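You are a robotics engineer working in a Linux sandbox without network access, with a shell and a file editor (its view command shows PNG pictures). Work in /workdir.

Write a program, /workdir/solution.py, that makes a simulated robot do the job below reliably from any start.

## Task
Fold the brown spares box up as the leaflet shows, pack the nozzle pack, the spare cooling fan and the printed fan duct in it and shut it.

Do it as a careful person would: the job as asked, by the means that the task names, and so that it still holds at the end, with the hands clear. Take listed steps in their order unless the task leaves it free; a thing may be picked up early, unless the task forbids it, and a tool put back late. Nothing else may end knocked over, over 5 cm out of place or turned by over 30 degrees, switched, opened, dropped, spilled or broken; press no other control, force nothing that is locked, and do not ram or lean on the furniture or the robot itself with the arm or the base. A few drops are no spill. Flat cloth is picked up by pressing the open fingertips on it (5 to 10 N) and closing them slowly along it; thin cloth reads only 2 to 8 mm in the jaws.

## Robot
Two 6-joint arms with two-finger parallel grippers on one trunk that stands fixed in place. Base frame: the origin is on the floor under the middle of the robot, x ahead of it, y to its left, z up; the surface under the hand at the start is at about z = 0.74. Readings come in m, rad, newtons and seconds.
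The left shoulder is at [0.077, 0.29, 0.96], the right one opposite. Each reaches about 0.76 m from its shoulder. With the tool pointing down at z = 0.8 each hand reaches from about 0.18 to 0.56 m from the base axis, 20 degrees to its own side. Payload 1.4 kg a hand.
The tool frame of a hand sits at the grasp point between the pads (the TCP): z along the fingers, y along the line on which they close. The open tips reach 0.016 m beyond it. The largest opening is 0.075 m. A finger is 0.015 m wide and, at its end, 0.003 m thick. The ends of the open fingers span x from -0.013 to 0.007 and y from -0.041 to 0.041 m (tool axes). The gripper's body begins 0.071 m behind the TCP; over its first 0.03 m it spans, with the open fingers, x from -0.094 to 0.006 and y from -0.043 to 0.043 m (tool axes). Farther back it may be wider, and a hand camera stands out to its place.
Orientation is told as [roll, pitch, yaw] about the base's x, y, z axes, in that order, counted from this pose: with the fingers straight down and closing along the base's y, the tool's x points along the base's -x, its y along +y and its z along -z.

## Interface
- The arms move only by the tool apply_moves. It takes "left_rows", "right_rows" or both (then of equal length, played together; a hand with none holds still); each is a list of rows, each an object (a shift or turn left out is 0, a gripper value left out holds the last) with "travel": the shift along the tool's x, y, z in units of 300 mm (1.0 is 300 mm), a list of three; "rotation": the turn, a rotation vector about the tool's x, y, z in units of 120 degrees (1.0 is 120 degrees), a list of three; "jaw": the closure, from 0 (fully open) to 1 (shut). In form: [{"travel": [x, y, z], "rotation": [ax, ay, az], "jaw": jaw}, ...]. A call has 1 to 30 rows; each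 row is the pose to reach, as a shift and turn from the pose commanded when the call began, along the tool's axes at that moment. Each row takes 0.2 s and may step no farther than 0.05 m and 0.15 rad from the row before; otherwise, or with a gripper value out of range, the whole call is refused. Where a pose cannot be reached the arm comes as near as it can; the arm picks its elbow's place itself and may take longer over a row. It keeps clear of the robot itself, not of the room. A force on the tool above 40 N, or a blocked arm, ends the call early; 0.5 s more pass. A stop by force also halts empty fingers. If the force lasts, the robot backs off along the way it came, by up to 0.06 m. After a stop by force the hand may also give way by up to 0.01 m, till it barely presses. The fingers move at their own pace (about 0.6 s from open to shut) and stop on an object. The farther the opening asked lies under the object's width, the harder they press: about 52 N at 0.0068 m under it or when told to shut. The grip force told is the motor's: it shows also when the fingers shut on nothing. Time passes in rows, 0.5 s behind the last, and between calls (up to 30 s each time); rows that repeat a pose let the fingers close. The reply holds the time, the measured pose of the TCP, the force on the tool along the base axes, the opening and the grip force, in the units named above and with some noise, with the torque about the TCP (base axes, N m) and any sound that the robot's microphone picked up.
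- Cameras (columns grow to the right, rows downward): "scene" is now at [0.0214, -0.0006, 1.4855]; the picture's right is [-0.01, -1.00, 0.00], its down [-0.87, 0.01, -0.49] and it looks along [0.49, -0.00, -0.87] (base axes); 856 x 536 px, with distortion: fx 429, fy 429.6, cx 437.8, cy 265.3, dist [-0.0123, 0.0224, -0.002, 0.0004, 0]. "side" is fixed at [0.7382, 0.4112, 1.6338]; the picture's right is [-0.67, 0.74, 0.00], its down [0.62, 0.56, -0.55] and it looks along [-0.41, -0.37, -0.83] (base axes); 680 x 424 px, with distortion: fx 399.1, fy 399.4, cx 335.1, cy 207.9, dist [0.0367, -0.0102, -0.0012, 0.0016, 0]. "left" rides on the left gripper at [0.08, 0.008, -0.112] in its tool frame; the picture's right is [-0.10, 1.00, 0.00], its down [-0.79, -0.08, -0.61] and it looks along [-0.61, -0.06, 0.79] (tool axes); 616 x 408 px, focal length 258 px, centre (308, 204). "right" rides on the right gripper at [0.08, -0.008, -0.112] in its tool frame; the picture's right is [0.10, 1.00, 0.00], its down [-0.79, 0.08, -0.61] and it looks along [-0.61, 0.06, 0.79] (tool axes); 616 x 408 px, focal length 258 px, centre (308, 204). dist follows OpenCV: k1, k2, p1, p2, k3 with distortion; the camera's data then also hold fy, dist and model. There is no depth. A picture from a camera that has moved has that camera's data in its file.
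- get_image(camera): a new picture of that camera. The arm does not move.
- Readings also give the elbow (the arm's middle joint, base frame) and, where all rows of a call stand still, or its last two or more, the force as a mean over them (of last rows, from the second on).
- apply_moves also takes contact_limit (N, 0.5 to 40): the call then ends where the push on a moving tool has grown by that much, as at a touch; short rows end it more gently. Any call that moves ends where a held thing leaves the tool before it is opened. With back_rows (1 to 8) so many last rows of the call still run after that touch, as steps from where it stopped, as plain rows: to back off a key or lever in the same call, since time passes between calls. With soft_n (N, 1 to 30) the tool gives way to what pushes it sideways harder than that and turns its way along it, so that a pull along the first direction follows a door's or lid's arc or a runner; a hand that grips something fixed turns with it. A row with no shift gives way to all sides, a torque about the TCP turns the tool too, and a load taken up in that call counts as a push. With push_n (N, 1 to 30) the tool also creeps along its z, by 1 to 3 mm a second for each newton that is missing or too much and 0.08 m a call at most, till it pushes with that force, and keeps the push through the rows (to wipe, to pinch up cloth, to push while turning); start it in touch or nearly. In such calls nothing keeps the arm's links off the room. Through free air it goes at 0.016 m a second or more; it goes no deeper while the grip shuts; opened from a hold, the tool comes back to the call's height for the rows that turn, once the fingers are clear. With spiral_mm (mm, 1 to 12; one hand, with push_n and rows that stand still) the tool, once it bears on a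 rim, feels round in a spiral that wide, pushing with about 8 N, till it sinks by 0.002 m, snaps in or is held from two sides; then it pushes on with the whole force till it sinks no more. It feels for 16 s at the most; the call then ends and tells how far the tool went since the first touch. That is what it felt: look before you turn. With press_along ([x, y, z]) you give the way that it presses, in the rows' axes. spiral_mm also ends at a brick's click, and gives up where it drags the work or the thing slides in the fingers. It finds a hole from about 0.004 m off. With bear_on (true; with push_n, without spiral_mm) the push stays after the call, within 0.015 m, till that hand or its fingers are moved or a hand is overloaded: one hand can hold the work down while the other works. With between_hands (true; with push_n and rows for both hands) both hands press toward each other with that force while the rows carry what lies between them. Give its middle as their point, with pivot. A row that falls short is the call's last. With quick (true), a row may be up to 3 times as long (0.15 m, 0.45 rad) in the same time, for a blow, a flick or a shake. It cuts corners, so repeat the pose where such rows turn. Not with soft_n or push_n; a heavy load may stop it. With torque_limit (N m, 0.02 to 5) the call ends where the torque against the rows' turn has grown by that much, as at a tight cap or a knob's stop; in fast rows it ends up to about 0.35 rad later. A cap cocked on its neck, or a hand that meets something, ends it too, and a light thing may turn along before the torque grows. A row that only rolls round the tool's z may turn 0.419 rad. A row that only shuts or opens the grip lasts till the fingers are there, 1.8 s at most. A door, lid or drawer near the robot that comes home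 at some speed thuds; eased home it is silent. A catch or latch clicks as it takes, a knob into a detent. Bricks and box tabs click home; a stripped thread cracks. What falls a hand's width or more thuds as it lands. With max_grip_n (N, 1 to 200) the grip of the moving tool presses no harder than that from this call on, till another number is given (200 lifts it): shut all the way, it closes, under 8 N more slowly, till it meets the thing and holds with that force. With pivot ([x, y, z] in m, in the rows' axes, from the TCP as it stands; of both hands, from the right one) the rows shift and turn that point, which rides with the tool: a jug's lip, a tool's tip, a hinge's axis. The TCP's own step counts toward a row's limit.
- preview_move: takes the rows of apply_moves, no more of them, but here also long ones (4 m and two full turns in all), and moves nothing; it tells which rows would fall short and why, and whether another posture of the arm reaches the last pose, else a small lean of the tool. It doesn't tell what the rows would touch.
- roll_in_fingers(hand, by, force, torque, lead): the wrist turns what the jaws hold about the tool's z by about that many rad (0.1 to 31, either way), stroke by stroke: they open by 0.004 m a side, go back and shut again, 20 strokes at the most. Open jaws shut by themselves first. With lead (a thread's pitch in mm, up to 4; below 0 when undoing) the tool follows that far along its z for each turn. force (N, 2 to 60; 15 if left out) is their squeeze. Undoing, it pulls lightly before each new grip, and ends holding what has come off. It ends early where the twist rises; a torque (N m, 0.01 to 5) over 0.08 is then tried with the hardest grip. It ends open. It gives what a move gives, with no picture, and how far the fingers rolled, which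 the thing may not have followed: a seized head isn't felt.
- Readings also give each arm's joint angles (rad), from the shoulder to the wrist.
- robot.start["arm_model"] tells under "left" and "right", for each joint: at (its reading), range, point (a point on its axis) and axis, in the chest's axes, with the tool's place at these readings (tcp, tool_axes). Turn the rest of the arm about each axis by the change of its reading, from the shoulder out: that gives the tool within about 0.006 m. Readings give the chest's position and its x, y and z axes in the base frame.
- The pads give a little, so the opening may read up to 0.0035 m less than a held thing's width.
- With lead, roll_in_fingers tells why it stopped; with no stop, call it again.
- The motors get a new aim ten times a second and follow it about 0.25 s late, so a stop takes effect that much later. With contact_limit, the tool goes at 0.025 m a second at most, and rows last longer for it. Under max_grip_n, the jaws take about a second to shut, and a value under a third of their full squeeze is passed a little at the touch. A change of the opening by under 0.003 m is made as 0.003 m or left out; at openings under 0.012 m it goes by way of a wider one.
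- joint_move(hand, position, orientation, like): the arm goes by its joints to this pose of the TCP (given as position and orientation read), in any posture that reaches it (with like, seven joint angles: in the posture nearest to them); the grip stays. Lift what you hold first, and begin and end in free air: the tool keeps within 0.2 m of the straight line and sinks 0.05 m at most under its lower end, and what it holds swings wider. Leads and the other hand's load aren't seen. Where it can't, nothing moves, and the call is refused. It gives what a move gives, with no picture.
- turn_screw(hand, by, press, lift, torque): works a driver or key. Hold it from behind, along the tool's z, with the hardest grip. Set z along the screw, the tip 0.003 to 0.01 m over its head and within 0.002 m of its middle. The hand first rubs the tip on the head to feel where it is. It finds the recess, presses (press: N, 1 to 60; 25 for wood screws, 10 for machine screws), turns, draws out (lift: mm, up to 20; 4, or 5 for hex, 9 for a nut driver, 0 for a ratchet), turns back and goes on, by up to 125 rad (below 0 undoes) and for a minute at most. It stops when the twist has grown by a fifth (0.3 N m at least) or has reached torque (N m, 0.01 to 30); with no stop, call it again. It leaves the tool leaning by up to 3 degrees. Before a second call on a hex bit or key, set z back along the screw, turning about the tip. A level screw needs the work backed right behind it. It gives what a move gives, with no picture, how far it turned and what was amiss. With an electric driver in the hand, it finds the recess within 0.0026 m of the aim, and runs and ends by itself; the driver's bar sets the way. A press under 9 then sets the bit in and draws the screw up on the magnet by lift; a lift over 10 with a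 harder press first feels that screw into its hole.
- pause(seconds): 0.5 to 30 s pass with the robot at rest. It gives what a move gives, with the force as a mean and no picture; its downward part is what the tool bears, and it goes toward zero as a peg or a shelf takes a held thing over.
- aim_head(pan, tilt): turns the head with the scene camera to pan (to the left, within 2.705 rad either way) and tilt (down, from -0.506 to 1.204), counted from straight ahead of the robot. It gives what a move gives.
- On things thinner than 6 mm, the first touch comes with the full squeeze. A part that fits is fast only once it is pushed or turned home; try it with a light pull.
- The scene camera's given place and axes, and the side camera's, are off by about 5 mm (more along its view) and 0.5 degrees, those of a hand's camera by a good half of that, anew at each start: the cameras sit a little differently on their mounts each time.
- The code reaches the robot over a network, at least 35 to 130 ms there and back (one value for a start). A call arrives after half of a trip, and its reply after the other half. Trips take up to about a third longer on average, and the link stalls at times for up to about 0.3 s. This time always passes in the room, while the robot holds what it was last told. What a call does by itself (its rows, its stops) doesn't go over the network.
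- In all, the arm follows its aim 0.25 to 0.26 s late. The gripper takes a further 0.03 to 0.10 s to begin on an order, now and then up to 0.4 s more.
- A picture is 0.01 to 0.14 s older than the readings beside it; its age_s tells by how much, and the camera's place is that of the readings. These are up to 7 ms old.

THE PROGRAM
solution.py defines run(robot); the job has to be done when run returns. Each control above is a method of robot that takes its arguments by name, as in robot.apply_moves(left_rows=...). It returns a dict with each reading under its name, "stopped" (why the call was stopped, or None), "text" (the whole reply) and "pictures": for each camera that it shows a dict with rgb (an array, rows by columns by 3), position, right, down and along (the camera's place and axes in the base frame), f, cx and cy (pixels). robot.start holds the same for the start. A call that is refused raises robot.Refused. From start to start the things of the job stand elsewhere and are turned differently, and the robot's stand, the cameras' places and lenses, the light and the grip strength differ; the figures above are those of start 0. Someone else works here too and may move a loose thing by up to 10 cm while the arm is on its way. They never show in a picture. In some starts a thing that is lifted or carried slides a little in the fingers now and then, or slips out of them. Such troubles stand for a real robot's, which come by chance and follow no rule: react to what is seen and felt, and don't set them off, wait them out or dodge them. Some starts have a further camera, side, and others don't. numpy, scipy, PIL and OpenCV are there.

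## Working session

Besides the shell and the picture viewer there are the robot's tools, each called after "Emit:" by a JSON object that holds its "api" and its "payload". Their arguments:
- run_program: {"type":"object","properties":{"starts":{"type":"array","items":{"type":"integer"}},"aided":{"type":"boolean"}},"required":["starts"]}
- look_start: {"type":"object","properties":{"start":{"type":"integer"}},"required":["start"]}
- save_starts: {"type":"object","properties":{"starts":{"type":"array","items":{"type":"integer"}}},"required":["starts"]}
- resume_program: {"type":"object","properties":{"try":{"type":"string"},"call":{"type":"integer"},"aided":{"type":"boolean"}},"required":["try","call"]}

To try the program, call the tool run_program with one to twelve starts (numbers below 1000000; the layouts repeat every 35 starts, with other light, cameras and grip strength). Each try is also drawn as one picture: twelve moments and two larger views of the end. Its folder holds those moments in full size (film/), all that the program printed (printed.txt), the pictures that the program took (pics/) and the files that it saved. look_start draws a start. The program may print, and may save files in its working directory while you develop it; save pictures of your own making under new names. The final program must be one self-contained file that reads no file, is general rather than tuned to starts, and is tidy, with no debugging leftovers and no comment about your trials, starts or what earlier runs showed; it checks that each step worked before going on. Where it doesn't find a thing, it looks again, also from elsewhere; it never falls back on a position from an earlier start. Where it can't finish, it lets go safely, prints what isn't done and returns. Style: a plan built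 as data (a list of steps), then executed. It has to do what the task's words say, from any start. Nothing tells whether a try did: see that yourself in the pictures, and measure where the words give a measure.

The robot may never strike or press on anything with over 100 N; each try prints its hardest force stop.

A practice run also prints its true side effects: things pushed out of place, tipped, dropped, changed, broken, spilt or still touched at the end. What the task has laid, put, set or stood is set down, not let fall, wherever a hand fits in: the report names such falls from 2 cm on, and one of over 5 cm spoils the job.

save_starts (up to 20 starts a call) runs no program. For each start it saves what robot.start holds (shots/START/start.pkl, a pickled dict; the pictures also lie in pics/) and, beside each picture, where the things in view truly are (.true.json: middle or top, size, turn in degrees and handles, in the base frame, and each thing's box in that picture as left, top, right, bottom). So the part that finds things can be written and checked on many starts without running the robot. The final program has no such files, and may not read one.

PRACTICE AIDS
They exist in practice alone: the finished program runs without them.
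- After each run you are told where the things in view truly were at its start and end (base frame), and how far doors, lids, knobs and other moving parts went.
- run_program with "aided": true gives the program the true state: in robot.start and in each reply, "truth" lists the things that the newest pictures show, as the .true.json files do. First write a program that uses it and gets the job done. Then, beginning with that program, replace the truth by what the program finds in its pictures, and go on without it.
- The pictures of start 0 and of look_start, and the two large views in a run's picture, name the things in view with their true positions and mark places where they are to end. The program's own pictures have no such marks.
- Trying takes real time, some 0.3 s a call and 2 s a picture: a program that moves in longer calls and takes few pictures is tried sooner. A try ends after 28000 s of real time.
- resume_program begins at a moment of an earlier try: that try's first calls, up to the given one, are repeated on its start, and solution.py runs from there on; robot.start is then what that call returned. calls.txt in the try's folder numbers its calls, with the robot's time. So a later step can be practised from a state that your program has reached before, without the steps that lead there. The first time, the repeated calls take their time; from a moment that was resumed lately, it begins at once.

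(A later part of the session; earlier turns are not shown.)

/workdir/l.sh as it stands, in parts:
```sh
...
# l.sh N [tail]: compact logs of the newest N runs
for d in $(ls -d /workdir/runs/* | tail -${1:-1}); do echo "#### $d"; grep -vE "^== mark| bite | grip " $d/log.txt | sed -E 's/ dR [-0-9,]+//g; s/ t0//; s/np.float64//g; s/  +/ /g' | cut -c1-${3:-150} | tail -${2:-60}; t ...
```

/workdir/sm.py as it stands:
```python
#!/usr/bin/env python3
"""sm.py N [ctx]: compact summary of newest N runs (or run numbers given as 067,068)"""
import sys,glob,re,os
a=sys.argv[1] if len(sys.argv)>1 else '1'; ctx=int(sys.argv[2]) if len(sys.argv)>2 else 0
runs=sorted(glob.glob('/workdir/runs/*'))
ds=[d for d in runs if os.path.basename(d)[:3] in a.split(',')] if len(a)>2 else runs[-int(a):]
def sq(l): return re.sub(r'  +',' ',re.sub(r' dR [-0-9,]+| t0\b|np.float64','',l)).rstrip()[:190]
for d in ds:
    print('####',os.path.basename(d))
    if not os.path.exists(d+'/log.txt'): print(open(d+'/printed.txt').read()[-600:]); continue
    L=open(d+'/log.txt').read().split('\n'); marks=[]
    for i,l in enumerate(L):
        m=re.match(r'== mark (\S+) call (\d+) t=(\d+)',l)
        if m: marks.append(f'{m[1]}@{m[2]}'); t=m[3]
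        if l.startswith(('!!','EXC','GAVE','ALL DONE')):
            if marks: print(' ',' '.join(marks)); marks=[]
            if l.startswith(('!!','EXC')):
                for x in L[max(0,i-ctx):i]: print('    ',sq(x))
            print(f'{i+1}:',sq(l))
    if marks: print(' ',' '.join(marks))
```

Emit:
{"api": "run_program", "payload": {"starts": [50,51,60,62,44,61], "aided": true}}

```text
start 50: the program ran to its end; ended at 1568 s after 502 calls; force stops 0; side effects: none; picture: runs/074_start50/film.png
truly, at the start (base frame, m): brown spares box middle [0.494, 0.175, 0.741], turned -11.0 degrees; nozzle pack middle [0.537, -0.115, 0.758], turned 73.0 degrees; brown spares box inside top [0.494, 0.176, 0.743], turned -11.0 degrees; spare cooling fan middle [0.699, -0.166, 0.759], turned 73.0 degrees; printed fan duct middle [0.618, -0.141, 0.759], turned 73.0 degrees; brown spares box left front ear middle [0.367, 0.102, 0.741], turned to -0.0 degrees (shut 90.0, open 0.0); brown spares box inner wall middle [0.466, 0.028, 0.741], turned to 0.0 degrees (shut 90.0, open 0.0); brown spares box left side middle [0.385, 0.195, 0.741], turned to -0.0 degrees (shut 90.0, open 0.0); brown spares box wall top middle [0.471, 0.055, 0.741], turned to -0.0 degrees (shut 90.0, open 0.0); spares order board middle [0.623, -0.142, 0.744], turned 73.0 degrees; brown spares box front wall middle [0.476, 0.082, 0.741], turned to -0.0 degrees (shut 90.0, open 0.0); brown spares box left back ear middle [0.402, 0.287, 0.741], turned to 0.0 degrees (shut 90.0, open 0.0); brown spares box right front ear middle [0.585, 0.061, 0.741], turned to -0.0 degrees (shut 90.0, open 0.0); brown spares box back wall middle [0.512, 0.267, 0.741], turned to -0.0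 degrees (shut 90.0, open 0.0); brown spares box left lid wing middle [0.43, 0.375, 0.741], turned to 0.0 degrees (shut 90.0, open 0.0); brown spares box right side middle [0.603, 0.154, 0.741], turned to -0.0 degrees (shut 90.0, open 0.0)
truly, at the end (base frame, m): brown spares box middle [0.437, 0.139, 0.741], turned 0.0 degrees; nozzle pack middle [0.448, 0.126, 0.752], turned -4.0 degrees; brown spares box inside top [0.437, 0.141, 0.743], turned 0.0 degrees; spare cooling fan middle [0.472, 0.18, 0.753], turned 178.0 degrees; printed fan duct middle [0.403, 0.159, 0.753], turned 180.0 degrees; brown spares box left back ear middle [0.378, 0.205, 0.766], turned to 89.4 degrees (shut 90.0, open 0.0); brown spares box back wall middle [0.437, 0.209, 0.766], turned to 87.6 degrees (shut 90.0, open 0.0); brown spares box left lid wing middle [0.358, 0.144, 0.769], turned to 99.6 degrees (shut 90.0, open 0.0); brown spares box right back ear middle [0.496, 0.205, 0.766], turned to 89.4 degrees (shut 90.0, open 0.0); brown spares box left side middle [0.351, 0.139, 0.766], turned to 89.8 degrees (shut 90.0, open 0.0); brown spares box lid middle [0.437, 0.146, 0.787], turned to 95.2 degrees (shut 90.0, open 0.0)
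truly, parts that move: brown spares box left front ear turns from 90 (shut) to 0 (open) degrees: -0 at the start, -12.3 to 151.6 on the way, 89.6 at the end; brown spares box inner wall turns from 90 (shut) to 0 (open) degrees: 0 at the start, 0 to 155 on the way, 88.7 at the end; brown spares box left side turns from 90 (shut) to 0 (open) degrees: -0 at the start, -0 to 140.4 on the way, 89.8 at the end; brown spares box wall top turns from 90 (shut) to 0 (open) degrees: -0 at the start, -0.1 to 93.6 on the way, 91.2 at the end; brown spares box front wall turns from 90 (shut) to 0 (open) degrees: -0 at the start, -0.1 to 92.3 on the way, 89.5 at the end; brown spares box left back ear turns from 90 (shut) to 0 (open) degrees: 0 at the start, -12.3 to 153.6 on the way, 89.4 at the end; brown spares box right front ear turns from 90 (shut) to 0 (open) degrees: -0 at the start, -14.7 to 154.2 on the way, 89.6 at the end; brown spares box back wall turns from 90 (shut) to 0 (open) degrees: -0 at the start, -1.3 to 90.6 on the way, 87.6 at the end

start 51: the program ran to its end; ended at 1540 s after 510 calls; force stops 1, the hardest at 40 N; side effects: none; picture: runs/074_start51/film.png
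truly, at the start (base frame, m): brown spares box middle [0.437, 0.344, 0.741], turned 22.0 degrees; nozzle pack middle [0.508, -0.01, 0.758], turned -35.0 degrees; brown spares box inside top [0.436, 0.345, 0.743], turned 22.0 degrees; spare cooling fan middle [0.41, -0.149, 0.759], turned -35.0 degrees; printed fan duct middle [0.459, -0.079, 0.759], turned -35.0 degrees; brown spares box left front ear middle [0.37, 0.214, 0.741], turned to -0.0 degrees (shut 90.0, open 0.0); brown spares box left side middle [0.334, 0.302, 0.741], turned to 0.0 degrees (shut 90.0, open 0.0); brown spares box wall top middle [0.483, 0.231, 0.741], turned to -0.0 degrees (shut 90.0, open 0.0); brown spares box front wall middle [0.472, 0.257, 0.741], turned to -0.0 degrees (shut 90.0, open 0.0); brown spares box inner wall middle [0.493, 0.206, 0.741], turned to -0.0 degrees (shut 90.0, open 0.0); brown spares box left back ear middle [0.299, 0.388, 0.741], turned to 0.0 degrees (shut 90.0, open 0.0); brown spares box back wall middle [0.401, 0.43, 0.741], turned to -0.0 degrees (shut 90.0, open 0.0); spares order board middle [0.456, -0.083, 0.744], turned -35.0 degrees; brown spares box left lid wing middle [0.274, 0.477, 0.741], turned to 0.0 degrees (shut 90.0, open 0.0); brown spares box right front ear middle [0.575, 0.298, 0.741], turned to -0.0 degrees (shut 90.0, open 0.0); brown spares box right side middle [0.54, 0.386, 0.741], turned to -0.0 degrees (shut 90.0, open 0.0)
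truly, at the end (base frame, m): brown spares box middle [0.413, 0.175, 0.741], turned 0.0 degrees; nozzle pack middle [0.415, 0.174, 0.752], turned -2.0 degrees; brown spares box inside top [0.413, 0.177, 0.743], turned 0.0 degrees; spare cooling fan middle [0.446, 0.215, 0.753], turned -2.0 degrees; printed fan duct middle [0.383, 0.213, 0.753], turned 96.0 degrees; brown spares box left back ear middle [0.354, 0.241, 0.766], turned to 89.4 degrees (shut 90.0, open 0.0); brown spares box back wall middle [0.413, 0.245, 0.766], turned to 87.6 degrees (shut 90.0, open 0.0); brown spares box left lid wing middle [0.334, 0.18, 0.769], turned to 98.3 degrees (shut 90.0, open 0.0); brown spares box lid middle [0.413, 0.182, 0.787], turned to 95.3 degrees (shut 90.0, open 0.0); brown spares box left side middle [0.327, 0.175, 0.766], turned to 89.8 degrees (shut 90.0, open 0.0); brown spares box right lid wing middle [0.492, 0.18, 0.769], turned to 99.2 degrees (shut 90.0, open 0.0); brown spares box right side middle [0.5, 0.175, 0.766], turned to 89.8 degrees (shut 90.0, open 0.0); brown spares box wall top middle [0.413, 0.109, 0.79], turned to 92.1 degrees (shut 90.0, open 0.0); brown spares box left front ear middle [0.356, 0.109, 0.766], turned to 89.6 degrees (shut 90.0, open 0.0); brown spares box lid flap middle [0.413, 0.117, 0.764], turned to 84.3 degrees (shut 90.0, open 0.0); brown spares box inner wall middle [0.413, 0.113, 0.766], turned to 87.1 degrees (shut 90.0, open 0.0)
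truly, parts that move: brown spares box left front ear turns from 90 (shut) to 0 (open) degrees: -0 at the start, -19.7 to 155 on the way, 89.6 at the end; brown spares box left side turns from 90 (shut) to 0 (open) degrees: 0 at the start, 0 to 144.9 on the way, 89.8 at the end; brown spares box wall top turns from 90 (shut) to 0 (open) degrees: -0 at the start, -0 to 94 on the way, 92.1 at the end; brown spares box front wall turns from 90 (shut) to 0 (open) degrees: -0 at the start, -0.1 to 90.6 on the way, 89.4 at the end; brown spares box inner wall turns from 90 (shut) to 0 (open) degrees: -0 at the start, -0 to 154.6 on the way, 87.1 at the end; brown spares box left back ear turns from 90 (shut) to 0 (open) degrees: 0 at the start, -20 to 154.2 on the way, 89.4 at the end; brown spares box back wall turns from 90 (shut) to 0 (open) degrees: -0 at the start, -1 to 90.6 on the way, 87.6 at the end; brown spares box left lid wing turns from 90 (shut) to 0 (open) degrees: 0 at the start, 0 to 165.3 on the way, 98.3 at the end
stand the back wall up: the box is not as it was thought to be

start 60: the program ran to its end; ended at 1550 s after 543 calls; force stops 1, the hardest at 43 N; side effects: none; picture: runs/074_start60/film.png
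truly, at the start (base frame, m): brown spares box middle [0.459, 0.149, 0.741], turned 28.0 degrees; nozzle pack middle [0.705, -0.222, 0.758], turned -93.0 degrees; brown spares box inside top [0.459, 0.15, 0.743], turned 28.0 degrees; spare cooling fan middle [0.535, -0.211, 0.759], turned -93.0 degrees; printed fan duct middle [0.62, -0.217, 0.759], turned -93.0 degrees; brown spares box left side middle [0.361, 0.097, 0.741], turned to 0.0 degrees (shut 90.0, open 0.0); brown spares box left back ear middle [0.318, 0.18, 0.741], turned to 0.0 degrees (shut 90.0, open 0.0); brown spares box left front ear middle [0.405, 0.013, 0.741], turned to -0.0 degrees (shut 90.0, open 0.0); brown spares box left lid wing middle [0.285, 0.266, 0.741], turned to 0.0 degrees (shut 90.0, open 0.0); brown spares box back wall middle [0.416, 0.232, 0.741], turned to -0.0 degrees (shut 90.0, open 0.0); brown spares box front wall middle [0.503, 0.065, 0.741], turned to -0.0 degrees (shut 90.0, open 0.0); brown spares box wall top middle [0.516, 0.041, 0.741], turned to -0.0 degrees (shut 90.0, open 0.0); brown spares box inner wall middle [0.528, 0.016, 0.741], turned to -0.0 degrees (shut 90.0, open 0.0); brown spares box lid middle [0.375, 0.31, 0.741], turned to -0.0 degrees (shut 90.0, open 0.0); brown spares box right side middle [0.558, 0.2, 0.741], turned to -0.0 degrees (shut 90.0, open 0.0); brown spares box lid flap middle [0.336, 0.385, 0.741], turned to 0.0 degrees (shut 90.0, open 0.0)
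truly, at the end (base frame, m): brown spares box middle [0.399, 0.163, 0.741], turned 179.0 degrees; nozzle pack middle [0.35, 0.164, 0.752], turned -164.0 degrees; brown spares box inside top [0.399, 0.161, 0.743], turned 179.0 degrees; spare cooling fan middle [0.368, 0.123, 0.753], turned -164.0 degrees; printed fan duct middle [0.434, 0.171, 0.753], turned -176.0 degrees; brown spares box lid flap middle [0.398, 0.074, 0.897], turned to 62.4 degrees (shut 90.0, open 0.0); brown spares box lid middle [0.397, 0.052, 0.825], turned to 69.8 degrees (shut 90.0, open 0.0); brown spares box left lid wing middle [0.476, 0.069, 0.827], turned to 99.7 degrees (shut 90.0, open 0.0); brown spares box wall top middle [0.401, 0.229, 0.791], turned to 88.4 degrees (shut 90.0, open 0.0); brown spares box right lid wing middle [0.319, 0.072, 0.827], turned to 99.7 degrees (shut 90.0, open 0.0); brown spares box inner wall middle [0.401, 0.225, 0.767], turned to 90.8 degrees (shut 90.0, open 0.0); brown spares box front wall middle [0.401, 0.232, 0.766], turned to 89.4 degrees (shut 90.0, open 0.0); brown spares box left back ear middle [0.458, 0.098, 0.766], turned to 94.7 degrees (shut 90.0, open 0.0); brown spares box left side middle [0.486, 0.161, 0.766], turned to 89.0 degrees (shut 90.0, open 0.0); brown spares box left front ear middle [0.458, 0.227, 0.767], turned to 89.6 degrees (shut 90.0, open 0.0); brown spares box right side middle [0.313, 0.164, 0.766], turned to 90.8 degrees (shut 90.0, open 0.0)
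truly, parts that move: brown spares box left side turns from 90 (shut) to 0 (open) degrees: 0 at the start, 0 to 140.6 on the way, 89 at the end; brown spares box left back ear turns from 90 (shut) to 0 (open) degrees: 0 at the start, -13.3 to 162.7 on the way, 94.7 at the end; brown spares box left front ear turns from 90 (shut) to 0 (open) degrees: -0 at the start, -13.3 to 154.6 on the way, 89.6 at the end; brown spares box left lid wing turns from 90 (shut) to 0 (open) degrees: 0 at the start, 0 to 167.1 on the way, 99.7 at the end; brown spares box back wall turns from 90 (shut) to 0 (open) degrees: -0 at the start, -1.5 to 90.6 on the way, 23.4 at the end; brown spares box front wall turns from 90 (shut) to 0 (open) degrees: -0 at the start, -0.1 to 90.6 on the way, 89.4 at the end; brown spares box wall top turns from 90 (shut) to 0 (open) degrees: -0 at the start, -0.2 to 94 on the way, 88.4 at the end; brown spares box inner wall turns from 90 (shut) to 0 (open) degrees: -0 at the start, -0 to 154.9 on the way, 90.8 at the end
pack the nozzle pack: the right arm does not reach the nozzle pack
shut the lid: the flap does not go in
shut the lid: the box is not as it was thought to be
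shut the lid: the box is not as it was thought to be
shut the lid: the box is not as it was thought to be
shut the lid: the box is not as it was thought to be

start 62: the program ran to its end; ended at 1647 s after 538 calls; force stops 0; side effects: none; picture: runs/074_start62/film.png
truly, at the start (base frame, m): brown spares box middle [0.46, 0.197, 0.741], turned 7.0 degrees; nozzle pack middle [0.676, -0.128, 0.758], turned -105.0 degrees; brown spares box inside top [0.46, 0.199, 0.743], turned 7.0 degrees; spare cooling fan middle [0.511, -0.086, 0.759], turned -105.0 degrees; printed fan duct middle [0.593, -0.107, 0.759], turned -105.0 degrees; brown spares box left side middle [0.35, 0.184, 0.741], turned to -0.0 degrees (shut 90.0, open 0.0); brown spares box left back ear middle [0.339, 0.277, 0.741], turned to 0.0 degrees (shut 90.0, open 0.0); brown spares box left front ear middle [0.361, 0.09, 0.741], turned to -0.0 degrees (shut 90.0, open 0.0); brown spares box back wall middle [0.449, 0.29, 0.741], turned to -0.0 degrees (shut 90.0, open 0.0); brown spares box front wall middle [0.471, 0.104, 0.741], turned to -0.0 degrees (shut 90.0, open 0.0); brown spares box wall top middle [0.475, 0.076, 0.741], turned to -0.0 degrees (shut 90.0, open 0.0); brown spares box left lid wing middle [0.339, 0.369, 0.741], turned to 0.0 degrees (shut 90.0, open 0.0); brown spares box inner wall middle [0.478, 0.049, 0.741], turned to 0.0 degrees (shut 90.0, open 0.0); brown spares box lid middle [0.439, 0.378, 0.741], turned to -0.0 degrees (shut 90.0, open 0.0); brown spares box right side middle [0.571, 0.21, 0.741], turned to -0.0 degrees (shut 90.0, open 0.0); brown spares box right back ear middle [0.56, 0.303, 0.741], turned to 0.0 degrees (shut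 90.0, open 0.0)
truly, at the end (base frame, m): brown spares box middle [0.391, 0.136, 0.741], turned 2.0 degrees; nozzle pack middle [0.363, 0.104, 0.752], turned 4.0 degrees; brown spares box inside top [0.39, 0.138, 0.743], turned 2.0 degrees; spare cooling fan middle [0.421, 0.158, 0.753], turned 2.0 degrees; printed fan duct middle [0.358, 0.168, 0.753], turned -88.0 degrees; brown spares box left back ear middle [0.329, 0.2, 0.766], turned to 90.0 degrees (shut 90.0, open 0.0); brown spares box back wall middle [0.388, 0.206, 0.766], turned to 87.7 degrees (shut 90.0, open 0.0); brown spares box right back ear middle [0.447, 0.204, 0.766], turned to 89.9 degrees (shut 90.0, open 0.0); brown spares box lid middle [0.39, 0.143, 0.787], turned to 95.0 degrees (shut 90.0, open 0.0); brown spares box left lid wing middle [0.311, 0.138, 0.769], turned to 99.4 degrees (shut 90.0, open 0.0); brown spares box left side middle [0.304, 0.133, 0.766], turned to 89.8 degrees (shut 90.0, open 0.0); brown spares box right lid wing middle [0.469, 0.144, 0.769], turned to 100.4 degrees (shut 90.0, open 0.0); brown spares box right side middle [0.477, 0.139, 0.766], turned to 89.8 degrees (shut 90.0, open 0.0)
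truly, parts that move: brown spares box left side turns from 90 (shut) to 0 (open) degrees: -0 at the start, -0 to 139.7 on the way, 89.8 at the end; brown spares box left back ear turns from 90 (shut) to 0 (open) degrees: 0 at the start, -10.4 to 154.4 on the way, 90 at the end; brown spares box left front ear turns from 90 (shut) to 0 (open) degrees: -0 at the start, -10.4 to 153 on the way, 89.6 at the end; brown spares box back wall turns from 90 (shut) to 0 (open) degrees: -0 at the start, -1.4 to 90.6 on the way, 87.7 at the end; brown spares box front wall turns from 90 (shut) to 0 (open) degrees: -0 at the start, -0.2 to 91.7 on the way, 89.4 at the end; brown spares box wall top turns from 90 (shut) to 0 (open) degrees: -0 at the start, -0.2 to 93.9 on the way, 91.9 at the end; brown spares box left lid wing turns from 90 (shut) to 0 (open) degrees: 0 at the start, 0 to 167.2 on the way, 99.4 at the end; brown spares box inner wall turns from 90 (shut) to 0 (open) degrees: 0 at the start, 0 to 154.8 on the way, 87.3 at the end
look again: the leaflet, the board or a spare is not to be seen

start 44: the program ran to its end; ended at 1534 s after 502 calls; force stops 1, the hardest at 40 N; side effects: none; picture: runs/074_start44/film.png
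truly, at the start (base frame, m): brown spares box middle [0.515, 0.249, 0.741], turned 9.0 degrees; nozzle pack middle [0.429, -0.127, 0.758], turned 121.0 degrees; brown spares box inside top [0.514, 0.251, 0.743], turned 9.0 degrees; spare cooling fan middle [0.575, -0.039, 0.759], turned 121.0 degrees; printed fan duct middle [0.502, -0.083, 0.759], turned 121.0 degrees; brown spares box left side middle [0.405, 0.232, 0.741], turned to -0.0 degrees (shut 90.0, open 0.0); brown spares box left back ear middle [0.391, 0.324, 0.741], turned to 0.0 degrees (shut 90.0, open 0.0); brown spares box left front ear middle [0.42, 0.138, 0.741], turned to -0.0 degrees (shut 90.0, open 0.0); brown spares box left lid wing middle [0.387, 0.416, 0.741], turned to 0.0 degrees (shut 90.0, open 0.0); brown spares box back wall middle [0.5, 0.342, 0.741], turned to -0.0 degrees (shut 90.0, open 0.0); brown spares box front wall middle [0.529, 0.156, 0.741], turned to -0.0 degrees (shut 90.0, open 0.0); brown spares box wall top middle [0.534, 0.129, 0.741], turned to -0.0 degrees (shut 90.0, open 0.0); brown spares box inner wall middle [0.538, 0.102, 0.741], turned to 0.0 degrees (shut 90.0, open 0.0); brown spares box lid middle [0.486, 0.429, 0.741], turned to -0.0 degrees (shut 90.0, open 0.0); brown spares box right side middle [0.625, 0.266, 0.741], turned to -0.0 degrees (shut 90.0, open 0.0); brown spares box right back ear middle [0.61, 0.359, 0.741], turned to 0.0 degrees (shut 90.0, open 0.0)
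truly, at the end (base frame, m): brown spares box middle [0.397, 0.142, 0.741], turned 5.0 degrees; nozzle pack middle [0.372, 0.113, 0.752], turned -176.0 degrees; brown spares box inside top [0.397, 0.144, 0.743], turned 5.0 degrees; spare cooling fan middle [0.429, 0.147, 0.753], turned -174.0 degrees; printed fan duct middle [0.364, 0.166, 0.753], turned -175.0 degrees; brown spares box left back ear middle [0.333, 0.203, 0.766], turned to 89.7 degrees (shut 90.0, open 0.0); brown spares box back wall middle [0.392, 0.212, 0.766], turned to 87.7 degrees (shut 90.0, open 0.0); brown spares box right back ear middle [0.451, 0.212, 0.766], turned to 90.1 degrees (shut 90.0, open 0.0); brown spares box lid middle [0.397, 0.149, 0.787], turned to 95.3 degrees (shut 90.0, open 0.0); brown spares box left lid wing middle [0.317, 0.14, 0.769], turned to 97.9 degrees (shut 90.0, open 0.0); brown spares box left side middle [0.311, 0.135, 0.766], turned to 89.8 degrees (shut 90.0, open 0.0); brown spares box right lid wing middle [0.475, 0.153, 0.769], turned to 100.7 degrees (shut 90.0, open 0.0); brown spares box right side middle [0.483, 0.149, 0.766], turned to 89.8 degrees (shut 90.0, open 0.0)
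truly, parts that move: brown spares box left side turns from 90 (shut) to 0 (open) degrees: -0 at the start, -0 to 139.6 on the way, 89.8 at the end; brown spares box left back ear turns from 90 (shut) to 0 (open) degrees: 0 at the start, -9.9 to 154.3 on the way, 89.7 at the end; brown spares box left front ear turns from 90 (shut) to 0 (open) degrees: -0 at the start, -9.9 to 151.3 on the way, 89.6 at the end; brown spares box left lid wing turns from 90 (shut) to 0 (open) degrees: 0 at the start, 0 to 164.3 on the way, 97.9 at the end; brown spares box back wall turns from 90 (shut) to 0 (open) degrees: -0 at the start, -1 to 90.6 on the way, 87.7 at the end; brown spares box front wall turns from 90 (shut) to 0 (open) degrees: -0 at the start, -0.3 to 91.2 on the way, 89.4 at the end; brown spares box wall top turns from 90 (shut) to 0 (open) degrees: -0 at the start, -0.4 to 93.5 on the way, 91.3 at the end; brown spares box inner wall turns from 90 (shut) to 0 (open) degrees: 0 at the start, 0 to 154.9 on the way, 88.2 at the end

start 61: the program ran to its end; ended at 1421 s after 455 calls; force stops 0; side effects: none; picture: runs/074_start61/film.png
truly, at the start (base frame, m): brown spares box middle [0.466, 0.157, 0.741], turned 19.0 degrees; nozzle pack middle [0.549, -0.159, 0.758], turned -63.0 degrees; brown spares box inside top [0.465, 0.159, 0.743], turned 19.0 degrees; spare cooling fan middle [0.398, -0.236, 0.759], turned -63.0 degrees; printed fan duct middle [0.474, -0.198, 0.759], turned -63.0 degrees; brown spares box left side middle [0.36, 0.122, 0.741], turned to -0.0 degrees (shut 90.0, open 0.0); brown spares box left front ear middle [0.391, 0.032, 0.741], turned to -0.0 degrees (shut 90.0, open 0.0); brown spares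 box left back ear middle [0.331, 0.21, 0.741], turned to 0.0 degrees (shut 90.0, open 0.0); brown spares box front wall middle [0.496, 0.068, 0.741], turned to -0.0 degrees (shut 90.0, open 0.0); brown spares box wall top middle [0.505, 0.042, 0.741], turned to -0.0 degrees (shut 90.0, open 0.0); brown spares box back wall middle [0.436, 0.246, 0.741], turned to -0.0 degrees (shut 90.0, open 0.0); brown spares box inner wall middle [0.513, 0.016, 0.741], turned to 0.0 degrees (shut 90.0, open 0.0); brown spares box left lid wing middle [0.311, 0.301, 0.741], turned to 0.0 degrees (shut 90.0, open 0.0); brown spares box lid middle [0.407, 0.33, 0.741], turned to 0.0 degrees (shut 90.0, open 0.0); brown spares box right side middle [0.571, 0.193, 0.741], turned to -0.0 degrees (shut 90.0, open 0.0); brown spares box right front ear middle [0.601, 0.103, 0.741], turned to -0.0 degrees (shut 90.0, open 0.0)
truly, at the end (base frame, m): brown spares box middle [0.41, 0.143, 0.741], turned 0.0 degrees; nozzle pack middle [0.41, 0.111, 0.752], turned 1.0 degrees; brown spares box inside top [0.41, 0.145, 0.743], turned 0.0 degrees; spare cooling fan middle [0.442, 0.181, 0.753], turned -1.0 degrees; printed fan duct middle [0.379, 0.178, 0.753], turned 89.0 degrees; brown spares box left back ear middle [0.35, 0.209, 0.766], turned to 89.5 degrees (shut 90.0, open 0.0); brown spares box back wall middle [0.41, 0.213, 0.766], turned to 87.7 degrees (shut 90.0, open 0.0); brown spares box right back ear middle [0.469, 0.209, 0.766], turned to 89.5 degrees (shut 90.0, open 0.0); brown spares box left lid wing middle [0.331, 0.148, 0.769], turned to 100.0 degrees (shut 90.0, open 0.0); brown spares box lid middle [0.41, 0.15, 0.787], turned to 95.3 degrees (shut 90.0, open 0.0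); brown spares box left side middle [0.323, 0.143, 0.766], turned to 89.8 degrees (shut 90.0, open 0.0); spares order board middle [0.47, -0.199, 0.744], turned -63.0 degrees; brown spares box right lid wing middle [0.488, 0.148, 0.769], turned to 101.2 degrees (shut 90.0, open 0.0)
truly, parts that move: brown spares box left side turns from 90 (shut) to 0 (open) degrees: -0 at the start, -0 to 146.2 on the way, 89.8 at the end; brown spares box left front ear turns from 90 (shut) to 0 (open) degrees: -0 at the start, -22.9 to 154.4 on the way, 89.6 at the end; brown spares box left back ear turns from 90 (shut) to 0 (open) degrees: 0 at the start, -23.3 to 153.9 on the way, 89.5 at the end; brown spares box front wall turns from 90 (shut) to 0 (open) degrees: -0 at the start, -0.1 to 90.6 on the way, 89.4 at the end; brown spares box wall top turns from 90 (shut) to 0 (open) degrees: -0 at the start, -0 to 93.9 on the way, 91.9 at the end; brown spares box back wall turns from 90 (shut) to 0 (open) degrees: -0 at the start, -0.8 to 90.6 on the way, 87.7 at the end; brown spares box inner wall turns from 90 (shut) to 0 (open) degrees: 0 at the start, 0 to 154.7 on the way, 87.3 at the end; brown spares box left lid wing turns from 90 (shut) to 0 (open) degrees: 0 at the start, 0 to 168 on the way, 100 at the end
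```

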